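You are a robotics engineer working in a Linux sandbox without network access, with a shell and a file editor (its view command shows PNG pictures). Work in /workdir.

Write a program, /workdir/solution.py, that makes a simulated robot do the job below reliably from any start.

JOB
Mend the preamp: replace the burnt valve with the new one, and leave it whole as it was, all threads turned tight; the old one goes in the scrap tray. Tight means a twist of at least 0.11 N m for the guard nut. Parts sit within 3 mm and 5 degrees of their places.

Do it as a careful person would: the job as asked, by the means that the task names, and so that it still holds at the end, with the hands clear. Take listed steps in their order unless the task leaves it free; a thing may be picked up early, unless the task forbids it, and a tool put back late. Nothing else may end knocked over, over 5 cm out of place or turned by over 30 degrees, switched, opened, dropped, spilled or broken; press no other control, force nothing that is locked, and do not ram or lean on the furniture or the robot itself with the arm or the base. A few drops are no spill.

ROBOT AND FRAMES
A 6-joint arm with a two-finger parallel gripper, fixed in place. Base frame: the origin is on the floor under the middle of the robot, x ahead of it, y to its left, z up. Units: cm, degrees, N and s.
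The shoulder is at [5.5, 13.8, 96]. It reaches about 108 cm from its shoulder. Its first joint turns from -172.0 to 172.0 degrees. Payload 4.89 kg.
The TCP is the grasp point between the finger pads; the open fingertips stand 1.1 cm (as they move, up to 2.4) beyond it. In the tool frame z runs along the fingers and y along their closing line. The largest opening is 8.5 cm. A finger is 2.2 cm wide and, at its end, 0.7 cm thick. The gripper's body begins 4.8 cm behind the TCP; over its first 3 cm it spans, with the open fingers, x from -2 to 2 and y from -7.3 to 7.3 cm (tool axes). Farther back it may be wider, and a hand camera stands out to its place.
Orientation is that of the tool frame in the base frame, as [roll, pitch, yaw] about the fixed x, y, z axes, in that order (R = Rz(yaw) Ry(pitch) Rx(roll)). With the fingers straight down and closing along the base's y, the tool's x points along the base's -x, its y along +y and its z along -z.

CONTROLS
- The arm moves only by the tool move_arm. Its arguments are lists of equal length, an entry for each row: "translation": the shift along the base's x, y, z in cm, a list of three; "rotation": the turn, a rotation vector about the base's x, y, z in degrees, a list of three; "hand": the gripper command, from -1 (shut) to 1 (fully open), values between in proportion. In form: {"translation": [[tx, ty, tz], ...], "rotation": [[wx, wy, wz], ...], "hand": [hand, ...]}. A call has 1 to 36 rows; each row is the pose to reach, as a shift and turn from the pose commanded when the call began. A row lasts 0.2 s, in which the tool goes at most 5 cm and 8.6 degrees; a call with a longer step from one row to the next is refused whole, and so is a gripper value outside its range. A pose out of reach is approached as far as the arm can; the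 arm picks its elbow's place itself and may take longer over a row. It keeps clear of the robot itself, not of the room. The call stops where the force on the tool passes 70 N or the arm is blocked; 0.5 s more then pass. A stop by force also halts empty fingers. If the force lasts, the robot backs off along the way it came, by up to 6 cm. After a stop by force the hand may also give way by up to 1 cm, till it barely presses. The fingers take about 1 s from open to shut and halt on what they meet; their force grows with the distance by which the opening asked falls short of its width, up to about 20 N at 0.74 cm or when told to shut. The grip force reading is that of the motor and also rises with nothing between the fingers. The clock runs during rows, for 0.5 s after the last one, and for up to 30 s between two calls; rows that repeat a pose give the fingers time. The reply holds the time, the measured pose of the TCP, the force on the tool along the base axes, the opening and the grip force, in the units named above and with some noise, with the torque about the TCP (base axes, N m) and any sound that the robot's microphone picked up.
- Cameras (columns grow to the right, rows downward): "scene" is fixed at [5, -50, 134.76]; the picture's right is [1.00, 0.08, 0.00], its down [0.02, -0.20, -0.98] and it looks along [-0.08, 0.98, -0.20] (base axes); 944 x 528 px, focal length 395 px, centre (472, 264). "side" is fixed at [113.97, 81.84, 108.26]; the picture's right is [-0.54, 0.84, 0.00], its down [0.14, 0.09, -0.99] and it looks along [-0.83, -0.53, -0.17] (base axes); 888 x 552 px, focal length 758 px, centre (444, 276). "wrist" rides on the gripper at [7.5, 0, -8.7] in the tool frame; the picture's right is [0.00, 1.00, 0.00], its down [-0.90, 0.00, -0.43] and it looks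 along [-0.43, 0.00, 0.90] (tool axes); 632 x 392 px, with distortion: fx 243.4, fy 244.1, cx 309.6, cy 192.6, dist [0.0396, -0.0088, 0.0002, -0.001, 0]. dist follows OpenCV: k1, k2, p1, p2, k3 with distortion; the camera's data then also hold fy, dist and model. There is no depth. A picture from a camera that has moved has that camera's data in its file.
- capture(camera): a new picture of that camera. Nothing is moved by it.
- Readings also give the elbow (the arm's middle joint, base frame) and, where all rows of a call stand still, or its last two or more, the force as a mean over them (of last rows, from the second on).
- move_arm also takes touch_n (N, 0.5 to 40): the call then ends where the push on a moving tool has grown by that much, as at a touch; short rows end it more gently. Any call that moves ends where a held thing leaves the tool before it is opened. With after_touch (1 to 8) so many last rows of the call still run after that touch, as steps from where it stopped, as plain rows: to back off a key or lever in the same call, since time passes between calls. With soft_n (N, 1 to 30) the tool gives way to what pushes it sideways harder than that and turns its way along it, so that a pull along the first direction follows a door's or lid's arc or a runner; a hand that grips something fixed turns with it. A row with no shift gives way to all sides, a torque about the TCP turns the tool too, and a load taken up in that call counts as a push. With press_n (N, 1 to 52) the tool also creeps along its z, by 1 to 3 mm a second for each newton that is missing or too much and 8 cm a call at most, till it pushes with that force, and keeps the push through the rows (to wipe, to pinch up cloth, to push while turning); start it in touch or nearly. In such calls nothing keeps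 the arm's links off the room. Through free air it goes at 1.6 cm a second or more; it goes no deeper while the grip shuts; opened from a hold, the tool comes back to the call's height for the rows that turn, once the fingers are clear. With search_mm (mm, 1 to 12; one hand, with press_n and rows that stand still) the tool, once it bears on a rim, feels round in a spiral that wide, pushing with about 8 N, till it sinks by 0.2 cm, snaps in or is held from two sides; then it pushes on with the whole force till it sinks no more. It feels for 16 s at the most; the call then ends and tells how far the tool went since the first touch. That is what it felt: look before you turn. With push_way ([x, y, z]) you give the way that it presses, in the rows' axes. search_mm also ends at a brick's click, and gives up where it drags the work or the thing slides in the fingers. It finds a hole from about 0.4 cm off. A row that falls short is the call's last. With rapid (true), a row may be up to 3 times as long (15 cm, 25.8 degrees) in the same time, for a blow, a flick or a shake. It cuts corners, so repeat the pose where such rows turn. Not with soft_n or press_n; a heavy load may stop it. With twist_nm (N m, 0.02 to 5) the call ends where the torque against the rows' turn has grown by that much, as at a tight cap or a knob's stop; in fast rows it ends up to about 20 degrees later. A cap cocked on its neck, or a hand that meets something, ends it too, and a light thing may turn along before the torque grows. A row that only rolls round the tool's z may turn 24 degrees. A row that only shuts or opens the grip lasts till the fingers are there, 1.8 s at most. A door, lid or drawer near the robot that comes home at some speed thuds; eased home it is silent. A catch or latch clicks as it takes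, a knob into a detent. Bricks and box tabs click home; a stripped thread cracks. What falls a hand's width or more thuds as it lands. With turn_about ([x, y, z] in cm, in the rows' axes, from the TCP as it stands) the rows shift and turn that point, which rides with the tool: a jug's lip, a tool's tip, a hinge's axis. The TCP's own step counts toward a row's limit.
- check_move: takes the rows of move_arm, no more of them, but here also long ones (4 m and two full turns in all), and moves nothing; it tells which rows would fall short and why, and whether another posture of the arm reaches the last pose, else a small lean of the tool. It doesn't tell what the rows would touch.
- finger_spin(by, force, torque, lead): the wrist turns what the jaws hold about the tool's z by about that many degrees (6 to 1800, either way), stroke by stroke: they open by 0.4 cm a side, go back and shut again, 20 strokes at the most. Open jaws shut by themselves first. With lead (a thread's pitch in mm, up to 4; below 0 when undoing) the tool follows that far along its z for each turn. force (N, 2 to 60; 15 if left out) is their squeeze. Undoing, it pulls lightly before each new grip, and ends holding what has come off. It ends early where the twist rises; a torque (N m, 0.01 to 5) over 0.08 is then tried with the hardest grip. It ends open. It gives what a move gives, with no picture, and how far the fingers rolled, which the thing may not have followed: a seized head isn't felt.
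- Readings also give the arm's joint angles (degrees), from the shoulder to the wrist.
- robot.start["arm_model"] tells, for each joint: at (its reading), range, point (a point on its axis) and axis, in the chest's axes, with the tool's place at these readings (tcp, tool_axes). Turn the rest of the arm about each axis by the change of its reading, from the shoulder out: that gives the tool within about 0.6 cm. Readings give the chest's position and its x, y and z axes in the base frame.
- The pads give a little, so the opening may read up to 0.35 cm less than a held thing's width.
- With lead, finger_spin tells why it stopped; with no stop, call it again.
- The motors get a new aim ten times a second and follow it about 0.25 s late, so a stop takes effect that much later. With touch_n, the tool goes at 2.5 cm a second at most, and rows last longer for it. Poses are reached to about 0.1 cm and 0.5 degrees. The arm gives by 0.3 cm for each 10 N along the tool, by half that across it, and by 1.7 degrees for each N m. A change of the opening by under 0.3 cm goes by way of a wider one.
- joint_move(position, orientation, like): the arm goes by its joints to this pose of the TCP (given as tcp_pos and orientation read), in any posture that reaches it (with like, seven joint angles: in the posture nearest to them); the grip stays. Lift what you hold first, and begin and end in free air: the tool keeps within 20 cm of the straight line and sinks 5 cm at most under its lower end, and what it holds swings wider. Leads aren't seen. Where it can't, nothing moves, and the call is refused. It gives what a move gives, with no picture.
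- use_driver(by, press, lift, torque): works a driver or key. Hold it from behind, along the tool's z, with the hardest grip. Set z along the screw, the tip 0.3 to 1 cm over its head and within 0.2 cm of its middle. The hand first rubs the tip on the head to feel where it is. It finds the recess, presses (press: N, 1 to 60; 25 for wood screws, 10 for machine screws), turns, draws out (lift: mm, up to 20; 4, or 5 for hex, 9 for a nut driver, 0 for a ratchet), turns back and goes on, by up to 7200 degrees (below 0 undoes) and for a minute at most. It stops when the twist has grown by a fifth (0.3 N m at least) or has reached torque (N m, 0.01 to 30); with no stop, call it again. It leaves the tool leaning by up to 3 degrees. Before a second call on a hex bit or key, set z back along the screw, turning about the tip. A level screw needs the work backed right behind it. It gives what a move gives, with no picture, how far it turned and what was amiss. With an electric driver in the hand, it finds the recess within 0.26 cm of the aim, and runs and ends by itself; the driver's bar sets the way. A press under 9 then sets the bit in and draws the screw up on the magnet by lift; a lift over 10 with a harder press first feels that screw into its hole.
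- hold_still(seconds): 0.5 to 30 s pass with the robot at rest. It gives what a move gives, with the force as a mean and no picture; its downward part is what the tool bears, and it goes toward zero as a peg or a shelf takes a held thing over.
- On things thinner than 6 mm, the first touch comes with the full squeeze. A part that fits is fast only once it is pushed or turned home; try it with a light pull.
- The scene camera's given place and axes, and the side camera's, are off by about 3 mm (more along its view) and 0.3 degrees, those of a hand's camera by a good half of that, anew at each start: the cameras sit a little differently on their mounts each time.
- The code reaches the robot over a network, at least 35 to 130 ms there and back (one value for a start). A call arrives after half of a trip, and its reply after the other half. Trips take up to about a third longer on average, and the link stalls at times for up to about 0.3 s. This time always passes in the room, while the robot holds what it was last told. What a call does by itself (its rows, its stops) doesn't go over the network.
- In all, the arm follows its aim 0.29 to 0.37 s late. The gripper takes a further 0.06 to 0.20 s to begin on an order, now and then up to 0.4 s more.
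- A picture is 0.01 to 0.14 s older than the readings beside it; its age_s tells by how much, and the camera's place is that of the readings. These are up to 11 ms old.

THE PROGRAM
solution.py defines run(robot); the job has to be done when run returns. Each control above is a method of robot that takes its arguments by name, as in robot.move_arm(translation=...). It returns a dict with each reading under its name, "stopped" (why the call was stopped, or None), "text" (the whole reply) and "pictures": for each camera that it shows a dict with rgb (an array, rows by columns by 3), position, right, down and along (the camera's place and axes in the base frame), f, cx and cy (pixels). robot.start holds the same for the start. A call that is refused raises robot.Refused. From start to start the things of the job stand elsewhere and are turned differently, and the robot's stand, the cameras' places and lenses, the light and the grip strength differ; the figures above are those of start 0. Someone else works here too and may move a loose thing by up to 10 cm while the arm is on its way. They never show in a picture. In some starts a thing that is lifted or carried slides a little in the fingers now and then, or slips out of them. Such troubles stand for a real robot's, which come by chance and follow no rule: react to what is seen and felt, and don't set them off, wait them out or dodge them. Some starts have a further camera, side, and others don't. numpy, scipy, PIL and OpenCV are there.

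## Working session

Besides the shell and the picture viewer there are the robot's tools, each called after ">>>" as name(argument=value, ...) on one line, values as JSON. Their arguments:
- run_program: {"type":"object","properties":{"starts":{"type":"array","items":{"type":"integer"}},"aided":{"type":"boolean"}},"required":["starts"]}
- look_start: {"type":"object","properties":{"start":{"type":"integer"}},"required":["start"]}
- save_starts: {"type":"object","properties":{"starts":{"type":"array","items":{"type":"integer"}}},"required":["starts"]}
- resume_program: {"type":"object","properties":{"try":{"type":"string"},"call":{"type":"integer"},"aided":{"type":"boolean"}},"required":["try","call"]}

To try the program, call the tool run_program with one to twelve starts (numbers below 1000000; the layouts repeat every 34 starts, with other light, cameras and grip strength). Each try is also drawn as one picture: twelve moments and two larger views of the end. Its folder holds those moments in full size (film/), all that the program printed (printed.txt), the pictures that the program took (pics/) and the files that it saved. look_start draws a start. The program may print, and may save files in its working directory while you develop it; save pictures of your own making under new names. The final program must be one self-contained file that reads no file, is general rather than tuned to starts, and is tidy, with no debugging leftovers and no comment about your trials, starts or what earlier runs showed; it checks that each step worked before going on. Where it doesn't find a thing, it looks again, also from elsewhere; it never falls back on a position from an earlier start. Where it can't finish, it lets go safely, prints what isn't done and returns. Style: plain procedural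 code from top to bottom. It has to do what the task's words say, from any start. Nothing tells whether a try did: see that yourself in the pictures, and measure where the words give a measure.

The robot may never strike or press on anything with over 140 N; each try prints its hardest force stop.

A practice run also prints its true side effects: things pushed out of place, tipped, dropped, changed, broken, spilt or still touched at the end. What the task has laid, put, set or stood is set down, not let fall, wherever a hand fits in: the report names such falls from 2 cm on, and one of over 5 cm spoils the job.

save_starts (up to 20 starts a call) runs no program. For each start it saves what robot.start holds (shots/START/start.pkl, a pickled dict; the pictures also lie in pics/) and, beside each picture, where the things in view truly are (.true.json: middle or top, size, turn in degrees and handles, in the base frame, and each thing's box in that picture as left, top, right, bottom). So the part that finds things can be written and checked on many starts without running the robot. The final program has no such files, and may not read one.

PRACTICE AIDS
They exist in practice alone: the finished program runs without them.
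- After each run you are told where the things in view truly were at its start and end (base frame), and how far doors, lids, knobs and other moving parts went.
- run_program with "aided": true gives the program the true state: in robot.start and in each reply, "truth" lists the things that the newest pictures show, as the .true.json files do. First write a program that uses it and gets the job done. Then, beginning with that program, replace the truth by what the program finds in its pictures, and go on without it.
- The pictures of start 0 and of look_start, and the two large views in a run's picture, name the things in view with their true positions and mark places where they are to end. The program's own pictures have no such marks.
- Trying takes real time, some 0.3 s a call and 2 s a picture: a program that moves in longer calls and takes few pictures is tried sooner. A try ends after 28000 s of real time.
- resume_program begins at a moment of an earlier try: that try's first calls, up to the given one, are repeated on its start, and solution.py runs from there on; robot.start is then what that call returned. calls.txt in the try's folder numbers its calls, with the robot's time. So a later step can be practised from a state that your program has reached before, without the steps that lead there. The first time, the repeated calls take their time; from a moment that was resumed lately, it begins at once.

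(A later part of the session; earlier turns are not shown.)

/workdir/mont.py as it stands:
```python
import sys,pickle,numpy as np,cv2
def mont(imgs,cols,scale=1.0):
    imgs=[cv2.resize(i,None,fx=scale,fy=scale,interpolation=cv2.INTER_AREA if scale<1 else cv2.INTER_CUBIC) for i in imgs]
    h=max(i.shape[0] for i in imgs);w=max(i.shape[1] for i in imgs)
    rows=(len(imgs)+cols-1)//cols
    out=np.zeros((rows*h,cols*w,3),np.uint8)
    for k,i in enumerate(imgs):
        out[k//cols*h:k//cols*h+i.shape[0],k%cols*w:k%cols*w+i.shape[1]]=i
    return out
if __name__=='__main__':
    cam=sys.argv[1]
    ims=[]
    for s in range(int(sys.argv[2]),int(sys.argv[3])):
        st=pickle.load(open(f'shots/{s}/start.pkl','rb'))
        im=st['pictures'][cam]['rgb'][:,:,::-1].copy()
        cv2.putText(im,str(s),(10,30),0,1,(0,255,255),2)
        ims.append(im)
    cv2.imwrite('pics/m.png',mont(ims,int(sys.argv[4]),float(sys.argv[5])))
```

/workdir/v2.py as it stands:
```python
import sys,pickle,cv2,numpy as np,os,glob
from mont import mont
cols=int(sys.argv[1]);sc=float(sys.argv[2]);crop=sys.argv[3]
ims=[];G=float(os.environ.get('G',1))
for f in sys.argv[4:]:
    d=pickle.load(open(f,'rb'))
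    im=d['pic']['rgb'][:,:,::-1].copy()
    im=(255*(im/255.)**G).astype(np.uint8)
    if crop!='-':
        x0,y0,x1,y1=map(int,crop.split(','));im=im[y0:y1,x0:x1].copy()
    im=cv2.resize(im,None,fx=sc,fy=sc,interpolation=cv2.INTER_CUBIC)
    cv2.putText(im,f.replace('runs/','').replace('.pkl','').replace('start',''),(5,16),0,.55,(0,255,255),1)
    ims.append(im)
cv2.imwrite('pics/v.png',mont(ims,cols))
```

```bash
cd /workdir && cat dev/aided1.py dev/base.py && cat t12.py && cat runs/022_start10/printed.txt | cut -c1-250 | head -40
```

```text
K={}
def see(tag):
    S['n']+=1
    q=snap(f"{S['n']:03d}_{tag}")
    for t in q['truth']:
        if t['name']!='guard nut' and 'centre' in t:
            if t['name'] in K and t['name'] not in S.get('held','') and np.linalg.norm(np.subtract(t['centre'],K[t['name']]['centre']))>.6: print('MOVED',tag,t['name'],K[t['name']]['centre'],t['centre'],t.get('yaw'),t.get('tilt'))
            K[t['name']]=t
    K['nuts']=things(q,'guard nut')
    return q
def cen(name,near=None):
    if name=='guard nut': return min(K['nuts'],key=lambda t:np.linalg.norm(np.subtract(t['centre'],near)))
    return K[name]
def settle(p,R=None,tol=0.04,n=8):
    R=S['R'] if R is None else R
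    p=np.array(p,float)
    r=go(p,R,extra=2)
    for k in range(n):
        e=p-np.array(r['tcp_pos']); w=Rot.from_matrix(R@Rof(r).T).as_rotvec(degrees=True)
        if np.linalg.norm(e[:2])<tol and abs(e[2])<.12 and np.linalg.norm(w)<.5: break
        r=go(S['p']+.7*e,Rot.from_rotvec(.5*w,degrees=True).as_matrix()@S['R'],extra=1)
    return r
def travel(xy,z,psi,hand=None,zt=92):
    zt=max(zt,z)
    if S['p'][2]<zt: go([*S['p'][:2],zt],step=2.5)
    cur=np.degrees(np.arctan2(-S['R'][1,0],-S['R'][0,0])); cur=(cur-30+180)%360+30-180
    if abs(psi-cur)>150: go(R=Rdown((psi+cur)/2))
    go([xy[0],xy[1],zt],Rdown(psi),hand=hand); go([xy[0],xy[1],z],extra=1)
def inhand(name,tag):
    see(tag); r=robot_.hold_still(seconds=.5); t=cen(name,r['tcp_pos'])
    d=Rof(r).T@(np.array(t['centre'])-r['tcp_pos'])
    print('   inhand',tag,name,d.round(2),t['tilt'],'w',r['opening'],r['grasp_force'],r.get('heard',''))
    if r['opening']<.5: print('LOST',name,t); raise SystemExit
    return np.array(t['centre'])-r['tcp_pos']
def take(name,near,psi,dz,w):
    S['held']=''
    travel(near,near[2]+dz+8,psi,hand_for(w+2)); see('pre_'+name.split()[-1]); c=np.array(cen(name,near)['centre'])
    if name=='valve guard': psi+=((K[name]['yaw']-psi+90)%180-90)
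    travel(c,c[2]+dz+4,psi,zt=0); see('pre2_'+name.split()[-1]); c=np.array(cen(name,near)['centre'])
    settle(c+[0,0,dz]); go(hand=-1,extra=2); S['held']=name; inhand(name,'grip')
def put(name,xy,zc,psi,zt,w):
    go([*S['p'][:2],zt],step=1); inhand(name,'lifted'); travel(xy,zt,psi,zt=zt); d=inhand(name,'carried')
    go([*xy,zc-d[2]+1]); go(S['p']+[0,0,-2],step=.2,touch_n=2); inhand(name,'down'); go(hand=hand_for(w+1.5),extra=1); go(S['p']+[0,0,7]); see('left_'+name.split()[-1]); S['held']=''
def insert(name,xy,zrim,zseat,psi,zt):
    go([*S['p'][:2],zt],step=1); inhand(name,'lifted'); travel(xy,zt,psi,zt=zt); d=inhand(name,'carried')
    go([xy[0]-d[0],xy[1]-d[1],zrim-d[2]+1],step=.5,touch_n=2); d=inhand(name,'above')
    rng=np.random.default_rng(0)
    for k in range(14):
        o=rng.normal(size=2)*min(k,5)*.012
        settle([xy[0]-d[0]+o[0],xy[1]-d[1]+o[1],zrim-d[2]+.15],Rdown(psi))
        r=go([*S['p'][:2],zseat-d[2]-.3],step=.1,touch_n=2.5)
        if r['tcp_pos'][2]+d[2]<zseat+.15: print('   in after',k); return
        go(S['p']+[0,0,.25])
    print('NOT IN'); raise SystemExit
_show=show
def show(tag,r):
    if 'heard' in r or tag.startswith('spin') or (r['stopped'] and 'as much as was asked' not in r['stopped']): _show(tag,r)
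def run(robot):
    global robot_; robot_=robot
    try: job(robot)
    except SystemExit:
        see('end'); go(S['p']+[0,0,8],hand=1); see('end2')
def job(robot):
    init(robot)
    go([S['p'][0],S['p'][1],112]); go([62,42,112],Rdown(40),extra=2); see('s0'); go([72,44,110],Rdown(40),extra=2); see('s1')
    th=K['valve guard']['yaw']; psi=th+180 if th<-40 else th
    for p in ([74,56,104],[85,50,100],[66,64,100]):
        if 'pliers' not in K: go(p,extra=1); see('s2')
    D=np.array(K['pliers']['centre'][:2])+[3.3,-30.7]; e=np.array([.707,-.707]); n=np.array([.707,.707])
    occ=[np.array(K[k]['centre'][:2]) for k in('valve preamp','valve guard','valve holder','scrap tray')]
    spots=[]
    for s in np.arange(-5,40,1.):
        for d in (-3,5):
            p=D+s*e+d*n
            if all(np.linalg.norm(p-o)>15 for o in occ) and all(np.linalg.norm(p-o)>8 for o in spots) and np.linalg.norm(p-[6,0])<90: spots.append(p)
    nuts=[np.array(t['centre']) for t in K['nuts']]
    for i,c in enumerate(nuts):
        travel(c,93,psi,hand_for(3)); see('nut'); c=np.array(cen('guard nut',c)['centre'])
        settle(c+[0,0,2.0])
        for k in range(5):
            r=spin(by=-1800,force=15,lead=-0.8)
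            if r['stopped']: break
        S['held']='guard nut'; go(S['p']+[0,0,1]); go(R=Rdown(psi)) if 0 else None
        put('guard nut',spots[i],76.6,psi,92,1.7)
    take('valve guard',K['valve guard']['centre'],psi,3.3,4.8); put('valve guard',spots[3],79.3,psi,95.5,4.8)
    take('valve shield',K['valve shield']['centre'],psi,3.0,2.9); put('valve shield',spots[2],78.9,psi,95,2.9)
    take('burnt valve',[*K['valve preamp']['centre'][:2]+3.5*np.array([np.cos(np.radians(th)),np.sin(np.radians(th))]),82.7],psi,2.3,2.1); sock=np.array(K['burnt valve']['centre'][:2])
    put('burnt valve',K['scrap tray']['centre'][:2],79,40,94,2.1)
    travel(sock,91,psi,hand=1); see('socket'); travel(sock,91,th+90); see('socket2')
    take('new valve',K['new valve']['centre'],K['new valve']['yaw']+(psi-th),2.3,2.1)
    insert('new valve',sock,83.3,82.75,psi,94)
    go(S['p']+[0,0,-.3],step=.1,extra=2); go(hand=hand_for(4),extra=1); go(S['p']+[0,0,6]); see('valve_in')
    take('valve shield',K['valve shield']['centre'],psi,3.0,2.9)
    go([*S['p'][:2],95],step=2); travel(sock,95,psi,zt=95); d=inhand('valve shield','over'); settle([*(sock-d[:2]),91.7]); go(S['p']+[0,0,-3],step=.3,touch_n=2)
    insert('valve shield',sock,83.6,82.8,psi,88); go(hand=hand_for(4.4),extra=1); go(S['p']+[0,0,6]); see('shield_in')
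    take('valve guard',K['valve guard']['centre'],psi,3.3,4.8); psi2=psi
    go([*S['p'][:2],95.5],step=2); travel(sock,95.5,psi,zt=95.5); d=inhand('valve guard','over'); settle([*(sock-d[:2]),94.5]); go(S['p']+[0,0,-5],step=.3,touch_n=2)
    insert('valve guard',sock,84.25,83.2,psi,89); go(hand=hand_for(6.5),extra=1); go(S['p']+[0,0,6]); see('guard_in')
    for i,c in enumerate(nuts):
        take('guard nut',[*spots[i],76.6],psi,2.0,1.7)
        insert('guard nut',c[:2],87.9,87.6,psi,92)
        for k in range(5):
            r=spin(by=900,force=15,lead=0.8,torque=0.14)
            if r['stopped']: break
        go(S['p']+[0,0,4]); see('nut_in')
    print('DONE')
import numpy as np, cv2, pickle
from scipy.spatial.transform import Rotation as Rot

S = {}
def Rdown(yaw, lean=0.0):
    return Rot.from_euler('z', yaw, degrees=True).as_matrix() @ np.diag([-1., 1, -1]) @ Rot.from_euler('y', lean, degrees=True).as_matrix()
def Rof(r): return Rot.from_euler('xyz', r['orientation'], degrees=True).as_matrix()
def init(robot):
    S.update(robot=robot, r=robot.start, p=np.array(robot.start['tcp_pos'], float), R=Rof(robot.start), hand=1.0, n=0)
def show(tag, r):
    print('##', tag, r['text'].replace('\n', ' | '))
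def sync(r):
    S['r'] = r; S['p'] = np.array(r['tcp_pos'], float); S['R'] = Rof(r)
def go(p=None, R=None, hand=None, step=4.0, ang=8.0, extra=0, tag='go', **kw):
    p = S['p'] if p is None else np.array(p, float)
    R = S['R'] if R is None else R
    hand = S['hand'] if hand is None else hand
    d = p - S['p']; w = Rot.from_matrix(R @ S['R'].T).as_rotvec(degrees=True)
    n = int(max(1, np.ceil(np.linalg.norm(d) / step), np.ceil(np.linalg.norm(w) / ang)))
    if n + extra > 36:
        go(S['p'] + d / 2, Rot.from_rotvec(w / 2, degrees=True).as_matrix() @ S['R'], hand, step, ang, 0, tag, **kw)
        return go(p, R, hand, step, ang, extra, tag, **kw)
    f = [min(1, (i + 1) / n) for i in range(n + extra)]
    r = S['robot'].move_arm(translation=[(d * a).tolist() for a in f], rotation=[(w * a).tolist() for a in f], hand=[float(hand)] * len(f), **kw)
    S['hand'] = hand; S['r'] = r
    if r['stopped'] or np.linalg.norm(p-r['tcp_pos'])>.6: sync(r)
    else: S['p'] = p; S['R'] = R
    show(tag, r)
    return r
def snap(name, cam='wrist'):
    r = S['robot'].capture(camera=cam)
    pic = r['pictures'][cam]
    pickle.dump(dict(pic=pic, truth=r.get('truth'), r={k: v for k, v in S['r'].items() if k != 'pictures'}), open(f'{name}.pkl', 'wb'))
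    return r
def things(r, name): return [t for t in r['truth'] if t['name'] == name] 
def hand_for(w): return float(np.clip(w / 8.5 * 2 - 1, -1, 1))
def show(tag, r):
    t=r['text']
    keep=[l for l in t.split('\n') if not l.startswith(('chest','elbow','joint'))]
    print('##', tag, ' | '.join(keep))
def spin(**kw):
    r = S['robot'].finger_spin(**kw); sync(r); show('spin '+str(kw), r); 
    print('   keys', {k:v for k,v in r.items() if k not in ('text','truth','pictures','tcp_pos','orientation','force','torque','elbow','joint angles','chest position','chest axes')})
    S['hand']=hand_for(r['opening']); return r
def tr(r,*names):
    for t in r['truth']:
        if not names or t['name'] in names: print('     T',t['name'],t.get('centre'),t.get('yaw'),t.get('tilt'),t.get('size'),t.get('foot_top_z'))
def show(tag, r):
    t=r['text']
    keep=[l for l in t.split('\n') if not l.startswith(('chest','elbow','joint'))]
    s=' | '.join(keep).replace('the force on the tool changed by as much as was asked; the commanded pose now lies on the row\'s line, as far along as the tool got','TOUCH').replace('orientation','o').replace('tcp_pos','p').replace('grasp_force','g').replace('opening','w')
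    if tag!='go' or r['stopped'] or 'sound' in t: print('#', tag, s)
def spin(**kw):
    r = S['robot'].finger_spin(**kw); sync(r); show('spin '+str(list(kw.values())), r)
    S['hand']=hand_for(r['opening']) if r['grasp_force']<5 else -1; return r
def hold(s=0.5):
    r=S['robot'].hold_still(seconds=s); show('hold',r); return r
def settle(p,R=None,tol=0.03,n=4):
    R=S['R'] if R is None else R
    p=np.array(p,float)
    r=go(p,R,extra=2)
    for k in range(n):
        e=p-np.array(r['tcp_pos']); w=Rot.from_matrix(R@Rof(r).T).as_rotvec(degrees=True)
        print('   settle',e.round(2),w.round(2))
        if np.linalg.norm(e)<tol and np.linalg.norm(w)<.25: break
        r=go(S['p']+e,Rot.from_rotvec(w,degrees=True).as_matrix()@S['R'],extra=2)
    return r
def settle(p,R=None,tol=0.04,n=6):
    R=S['R'] if R is None else R
    p=np.array(p,float)
    r=go(p,R,extra=2)
    for k in range(n):
        e=p-np.array(r['tcp_pos']); w=Rot.from_matrix(R@Rof(r).T).as_rotvec(degrees=True)
        if np.linalg.norm(e[:2])<tol and abs(e[2])<.15 and np.linalg.norm(w)<.45: break
        r=go(S['p']+.7*e,Rot.from_rotvec(.5*w,degrees=True).as_matrix()@S['R'],extra=1)
    print('   settle',k,e.round(2),w.round(2))
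    return r
def show(tag, r):
    if tag=='go' and not r['stopped'] and 'heard' not in r: return
    ex={k:v for k,v in r.items() if k not in ('text','truth','pictures','tcp_pos','orientation','force','torque','elbow','joint angles','chest position','chest axes','t','stopped','mean force','opening','grasp_force') and not k.startswith(('joints','stopped'))}
    st=(r['stopped'] or '').replace('the force on the tool changed by as much as was asked; the commanded pose now lies on the row\'s line, as far along as the tool got','TOUCH')
    print('#',tag,r['t'],r['tcp_pos'],r['orientation'],'F',r.get('mean force',r['force']),'T',r['torque'],'w',r['opening'],r['grasp_force'],st,ex or '')
_snap=snap
def snap(name,cam='wrist'):
    r=_snap(name,cam)
    if 'heard' in r: print('capture heard',r['heard'])
    return r
from lab import *
import re
p=load('runs/022_start13/002_survey45.pkl'); k=1/.8
pt=lambda u,v,z:(lambda d:camera(p)[0]+d*(camera(p)[0][2]-z))(ray(p,[(u-1012)*k,(v-314)*k]))
e=np.array([.707,-.707,0]); n=np.array([.707,.707,0])
for nm,q in (('skirt',pt(1365,320,0)),('skirt',pt(1338,440,0)),('corner',pt(1318,372,76)),('left',pt(1297,500,76)),('front',pt(1100,369,76))): print(nm,q,(q-[6,0,0])@e,(q-[6,0,0])@n)
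pl=np.array([81.2-6,70.7,0]); print('pliers',pl@e,pl@n)
seen={}
for f in sorted(glob.glob('runs/0[12]*/*s[012].pkl')+glob.glob('runs/022*/*survey45.pkl')):
    d=pickle.load(open(f,'rb')); s=int(re.search(r'start(\d+)',f).group(1)); K={t['name']:t for t in d['truth'] or []}
    if 'pliers' in K and s not in seen:
        q=np.array(K['pliers']['centre'])-[6,0,0]; seen[s]=1; f2=lambda nm:np.round([(np.array(K[nm].get('centre',K[nm].get('top')))-[6,0,0]-q)@v for v in(e,n)]) if nm in K else None
        print(s,'pliers s,n',round(q@e),round(q@n),'rel guard',f2('valve guard'),'valve',f2('new valve'),'tray',f2('scrap'))
{'base': array([ 5.98,  0.  , 95.99]), 'span': np.float64(81.70399405717839), 'side': np.float64(13.400833999999996), 'wrist': np.float64(10.002407), 'hand': np.float64(24.2)}
(np.float64(19.381947477626944), np.float64(9.350807020708368), np.float64(-12.281525856781071)) [9.3, 14.5, 0.0, 80.7, 106.9, 87.6, -12.3]
(np.float64(19.47264908011116), np.float64(32.26887098728009), np.float64(-12.450738619276326)) [32.3, 14.4, 0.0, 80.8, 107.2, 87.5, -12.4]
0 [-0.05 -0.07 -0.04] [  1.8  29.  -24.7] [29.0, 56.3, 0.0, 24.4, 94.7, 88.0, -24.8]
1 [-0.03  0.01  0.04] [   1.5   30.5 -113.5] [30.5, 58.0, 0.0, 21.9, 83.7, 89.4, -113.5]
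2 [ 0.03 -0.02  0.06] [   1.5   30.1 -113.9] [30.0, 64.8, 0.0, 22.0, 86.9, 89.8, -113.9]
3 [-0.02 -0.02 -0.02] [  1.   29.8 -24. ] [29.8, 68.0, 0.0, 17.9, 100.0, 88.4, -24.0]
4 [ 0.02 -0.09  0.  ] [  1.6  28.2 -25.8] [28.2, 63.9, 0.0, 23.0, 89.0, 89.7, -25.8]
5 [-0.01 -0.08  0.01] [ 0.9 28.8 19.8] [28.8, 66.7, 0.0, 17.4, 93.8, 88.7, 19.9]
6 [-0.    0.02  0.02] [ 0.9 26.5 62.6] [26.5, 67.5, 0.0, 17.2, 86.9, 89.8, 62.7]
7 [-0.06 -0.03 -0.04] [ 0.7 25.6 61.7] [25.6, 61.7, 0.0, 15.1, 82.6, 89.0, 61.7]
8 [ 0.01 -0.01 -0.04] [  1.4  29.7 -69.1] [29.7, 65.0, 0.0, 20.9, 95.8, 89.0, -69.1]
servo 51.9 0.09/0.2/93.99 0.07/0.2/93.76 0.04/0.2/93.59 0.08/0.2/93.43 0.02/0.6/93.25 0.02/0.2/93.0 0.02/0.2/92.79 0.06/0.2/92.61 0.04/0.5/92.41 0.01/0.3/92.14
servo 72.7 0.06/0.3/94.01 0.05/0.2/93.76 0.05/0.2/93.58 0.04/0.2/93.41 0.06/0.2/93.18 0.07/0.2/93.01 0.06/0.2/92.84 0.07/0.2/92.56 0.06/0.2/92.41 0.04/0.2/92.22
servo 93.6 0.06/0.2/93.89 0.08/0.2/93.74 0.09/0.2/93.59 0.09/0.3/93.41 0.07/0.4/93.19 0.06/0.4/93.01 0.08/0.4/92.76 0.06/0.3/92.56 0.05/0.3/92.43 0.03/0.2/92.25
```

View /workdir/start0/pics/000_side.png

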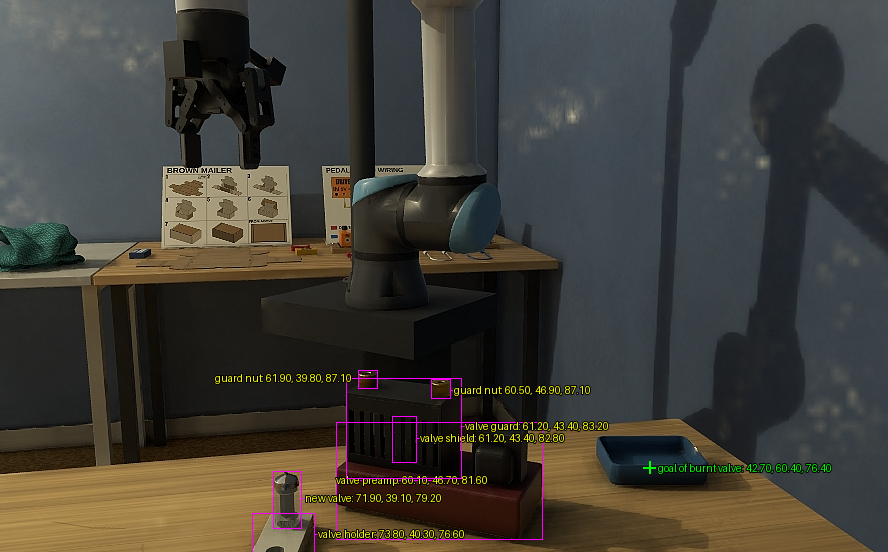

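View /workdir/start0/pics/000_scene.png

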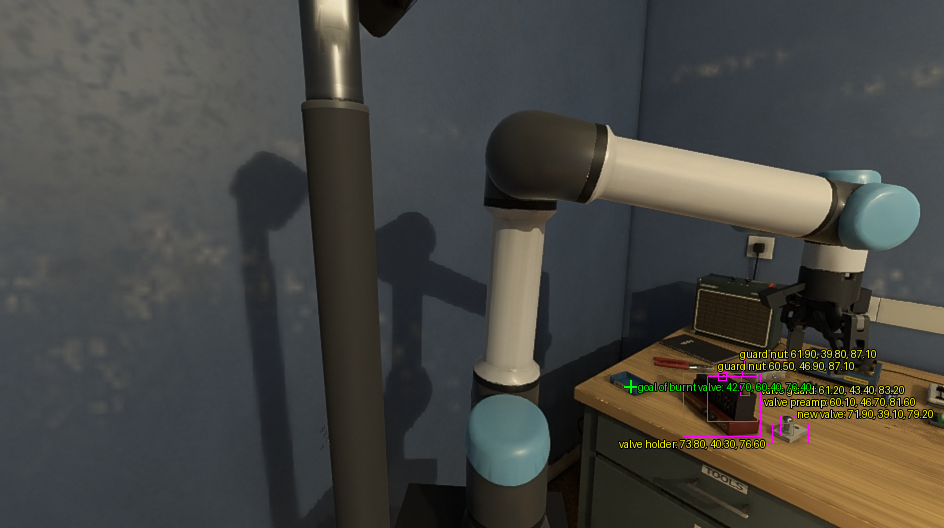

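```bash
cd /workdir && ls runs/ | tr '\n' ' '; ls runs/021_start9 | head -80 | tr '\n' ' '; ls runs/016_start0 | tr '\n' ' '; G=0.7 python3 v2.py 2 1 - runs/022_start10/002_survey45.pkl runs/022_start18/002_survey45.pkl runs/022_start13/002_survey45.pkl runs/022_start0/001_survey22.pkl
```

```text
002_start1 003_start0 004_start0 005_start0 006_start0 007_start0 008_start0 009_start0 010_start0 011_start0 012_start0 013_start0 014_start0 015_start0 016_start0 017_start0 018_start11 018_start13 018_start16 018_start2 018_start4 018_start7 019_start1 019_start2 019_start3 020_start1 020_start2 020_start3 021_start0 021_start1 021_start12 021_start15 021_start17 021_start3 021_start5 021_start6 021_start8 021_start9 022_start0 022_start10 022_start13 022_start18 001_s0.pkl 002_pre_valve.pkl 003_pre2_valve.pkl 004_grip.pkl 005_up3.pkl 006_up.pkl 007_there.pkl 008_lifted.pkl 009_carried.pkl 010_above.pkl 011_valve_in.pkl 012_pre_valve.pkl 013_pre2_valve.pkl 014_grip.pkl 015_up3.pkl 016_up.pkl 017_there.pkl 018_lifted.pkl 019_carried.pkl 020_above.pkl 021_valve_in.pkl 022_pre_valve.pkl 023_pre2_valve.pkl 024_grip.pkl 025_up3.pkl 026_up.pkl 027_there.pkl 028_lifted.pkl 029_carried.pkl 030_above.pkl 031_valve_in.pkl calls.txt film film.png pics printed.txt solution.py c0.pkl c1.pkl c2.pkl calls.txt d0.pkl d1.pkl e.pkl film film.png pics printed.txt solution.py 
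```

View /workdir/pics/v.png

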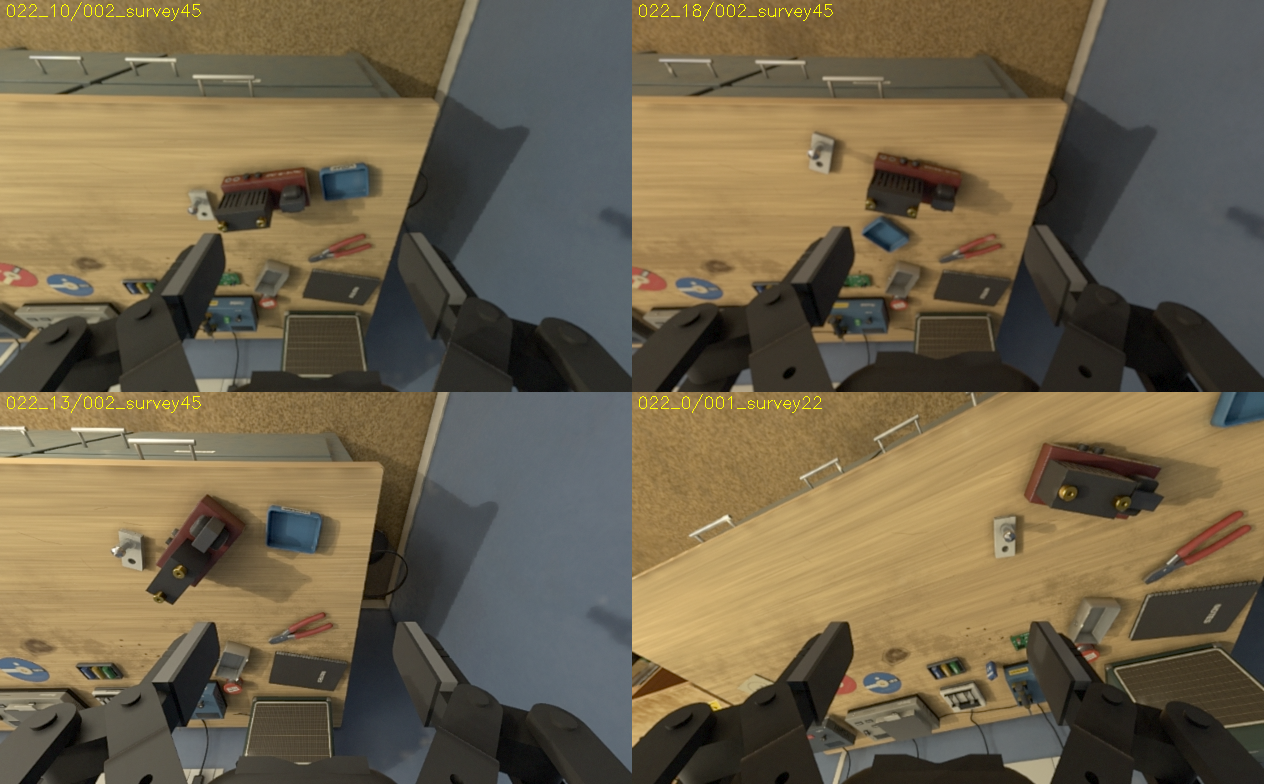

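```bash
cd /workdir && G=0.7 python3 v2.py 4 1.6 210,100,410,340 runs/021_start9/00[2346]*.pkl runs/021_start9/00[9]*.pkl runs/021_start9/01[01]*.pkl runs/021_start5/003*.pkl runs/021_start5/006*.pkl runs/021_start12/003*.pkl runs/021_start12/006*.pkl runs/021_start12/009*.pkl; ls runs/020_start1 | tr '\n' ' '; cat runs/021_start9/printed.txt | cut -c1-200 | head -40
```

```text
001_s0.pkl 002_s1.pkl 003_nut.pkl 004_lifted.pkl 005_carried.pkl 006_down.pkl 007_left_nut.pkl 008_nut.pkl calls.txt film film.png pics printed.txt solution.py    in after 0
   in after 0
   inhand 121.0 above new valve [-0.1   0.02  2.56] 0 w 2.07 39.6 
   in after 0
DONE 129.5
```

View /workdir/pics/v.png

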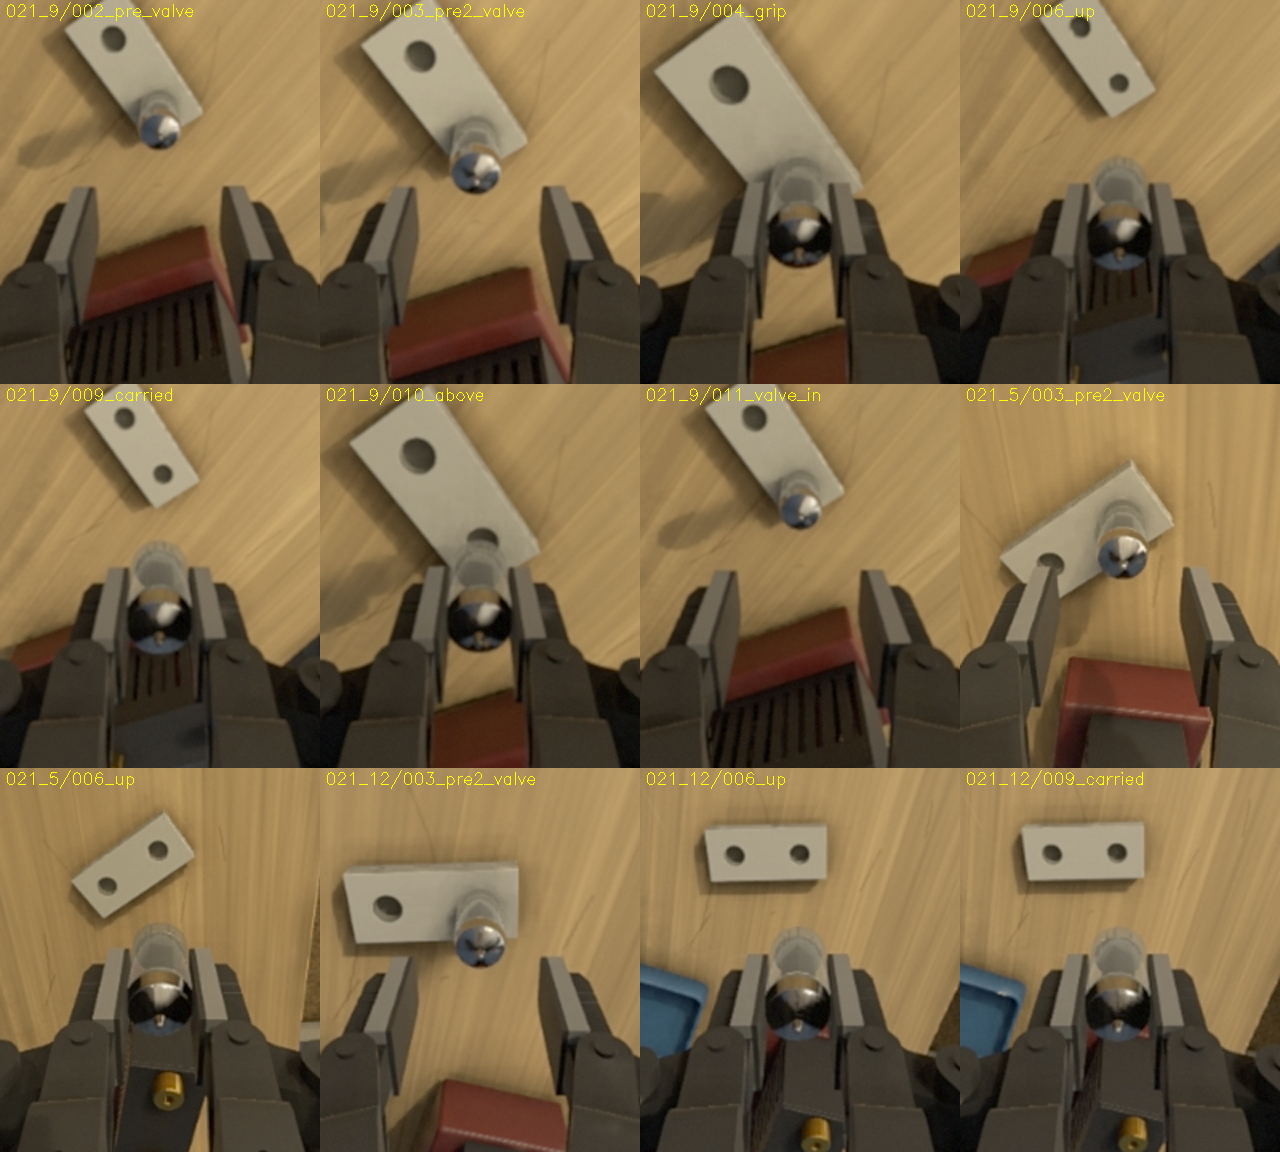

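```bash
cd /workdir && G=0.6 python3 v2.py 4 1 150,0,470,260 runs/016_start0/*.pkl runs/014_start0/*.pkl runs/008_start0/*.pkl; ls runs/014_start0 runs/015_start0 runs/008_start0 runs/007_start0 | tr '\n' ' '; grep -h "spin" runs/01[567]_start0/printed.txt | cut -c1-420 | head -20
```

```text
runs/007_start0: calls.txt d2.pkl d3.pkl d4.pkl d5.pkl d6.pkl d7.pkl film film.png pics printed.txt solution.py  runs/008_start0: calls.txt d2.pkl d3.pkl d3s.pkl d4.pkl d5.pkl d6.pkl d7.pkl d8.pkl d9.pkl film film.png pics printed.txt solution.py  runs/014_start0: calls.txt d0.pkl d1.pkl d2.pkl d3.pkl d4.pkl film film.png pics printed.txt solution.py  runs/015_start0: c0.pkl calls.txt d0.pkl d1.pkl d3.pkl film film.png pics printed.txt solution.py # spin [900, 15, 0.8, 0.13] 890.3 [62.12, 39.68, 90.57] [-179.6, -0.2, -129.0] F [0.13, 0.1, 0.54] T [0.0, 0.04, 0.01] w 0.01 16.2 the grip shut on nothing {'fingers rolled': 230.0, 'strokes': 2}
# spin [900, 15, 0.8, 0.13] 889.0 [61.89, 39.86, 89.46] [179.5, -0.2, 101.3] F [-0.02, -0.51, -0.03] T [0.0, -0.01, -0.03] w 2.58 0.1  {'fingers rolled': 900.0, 'strokes': 6}
# spin [900, 15, 0.8, 0.13] 950.6 [61.88, 39.82, 89.34] [179.6, 0.4, 101.2] F [0.04, 0.1, -0.04] T [0.01, -0.01, 0.02] w 2.58 0.1  {'fingers rolled': 900.0, 'strokes': 6}
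# spin [900, 15, 0.8, 0.13] 987.1 [61.87, 39.85, 89.26] [179.8, 0.8, 129.9] F [0.18, 0.09, -0.15] T [0.01, 0.01, 0.02] w 2.68 0.1 the twist at the wrist rose to the torque asked for {'fingers rolled': 353.0, 'strokes': 4}
# spin [120, 15, 0.8, 0.13] 1050.1 [61.87, 39.84, 89.24] [179.7, 0.8, 95.1] F [-0.09, 0.0, 0.09] T [-0.02, -0.02, 0.03] w 2.6 0.0 the twist at the wrist rose to the torque asked for {'fingers rolled': 19.0, 'strokes': 2}
# spin [120, 15, 0.8, 0.16] 1084.9 [61.86, 39.87, 89.21] [179.5, 1.1, 83.8] F [0.09, 0.2, -0.13] T [-0.01, -0.01, 0.01] w 2.6 0.0  {'fingers rolled': 120.0, 'strokes': 4}
# spin [120, 15, 0.8, 0.2] 1101.5 [61.86, 39.87, 89.2] [179.3, 1.2, 84.0] F [-0.02, 0.15, -0.12] T [-0.02, 0.0, 0.02] w 2.6 0.1  {'fingers rolled': 120.0, 'strokes': 2}
# spin [120, 15, 0.8, 0.25] 1116.8 [61.87, 39.87, 89.21] [179.7, 1.0, 84.3] F [-0.19, -0.01, 0.16] T [-0.05, 0.0, -0.01] w 2.6 0.1  {'fingers rolled': 120.0, 'strokes': 2}
# spin [120, 15, 0.8, 0.3] 1132.2 [61.86, 39.87, 89.21] [179.5, 1.0, 84.4] F [0.06, 0.07, 0.17] T [0.01, -0.01, -0.02] w 2.6 0.1  {'fingers rolled': 120.0, 'strokes': 2}
# spin [120, 15, 0.8, 0.4] 1147.6 [61.86, 39.89, 89.21] [179.4, 0.9, 84.7] F [0.15, -0.02, -0.08] T [-0.01, -0.01, -0.01] w 2.6 0.0  {'fingers rolled': 120.0, 'strokes': 2}
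# spin [120, 15, 0.8, 0.6] 1163.0 [61.84, 39.81, 89.17] [179.5, 1.0, 84.9] F [0.01, 0.04, -0.08] T [0.0, 0.02, 0.01] w 2.6 0.0  {'fingers rolled': 120.0, 'strokes': 2}
```

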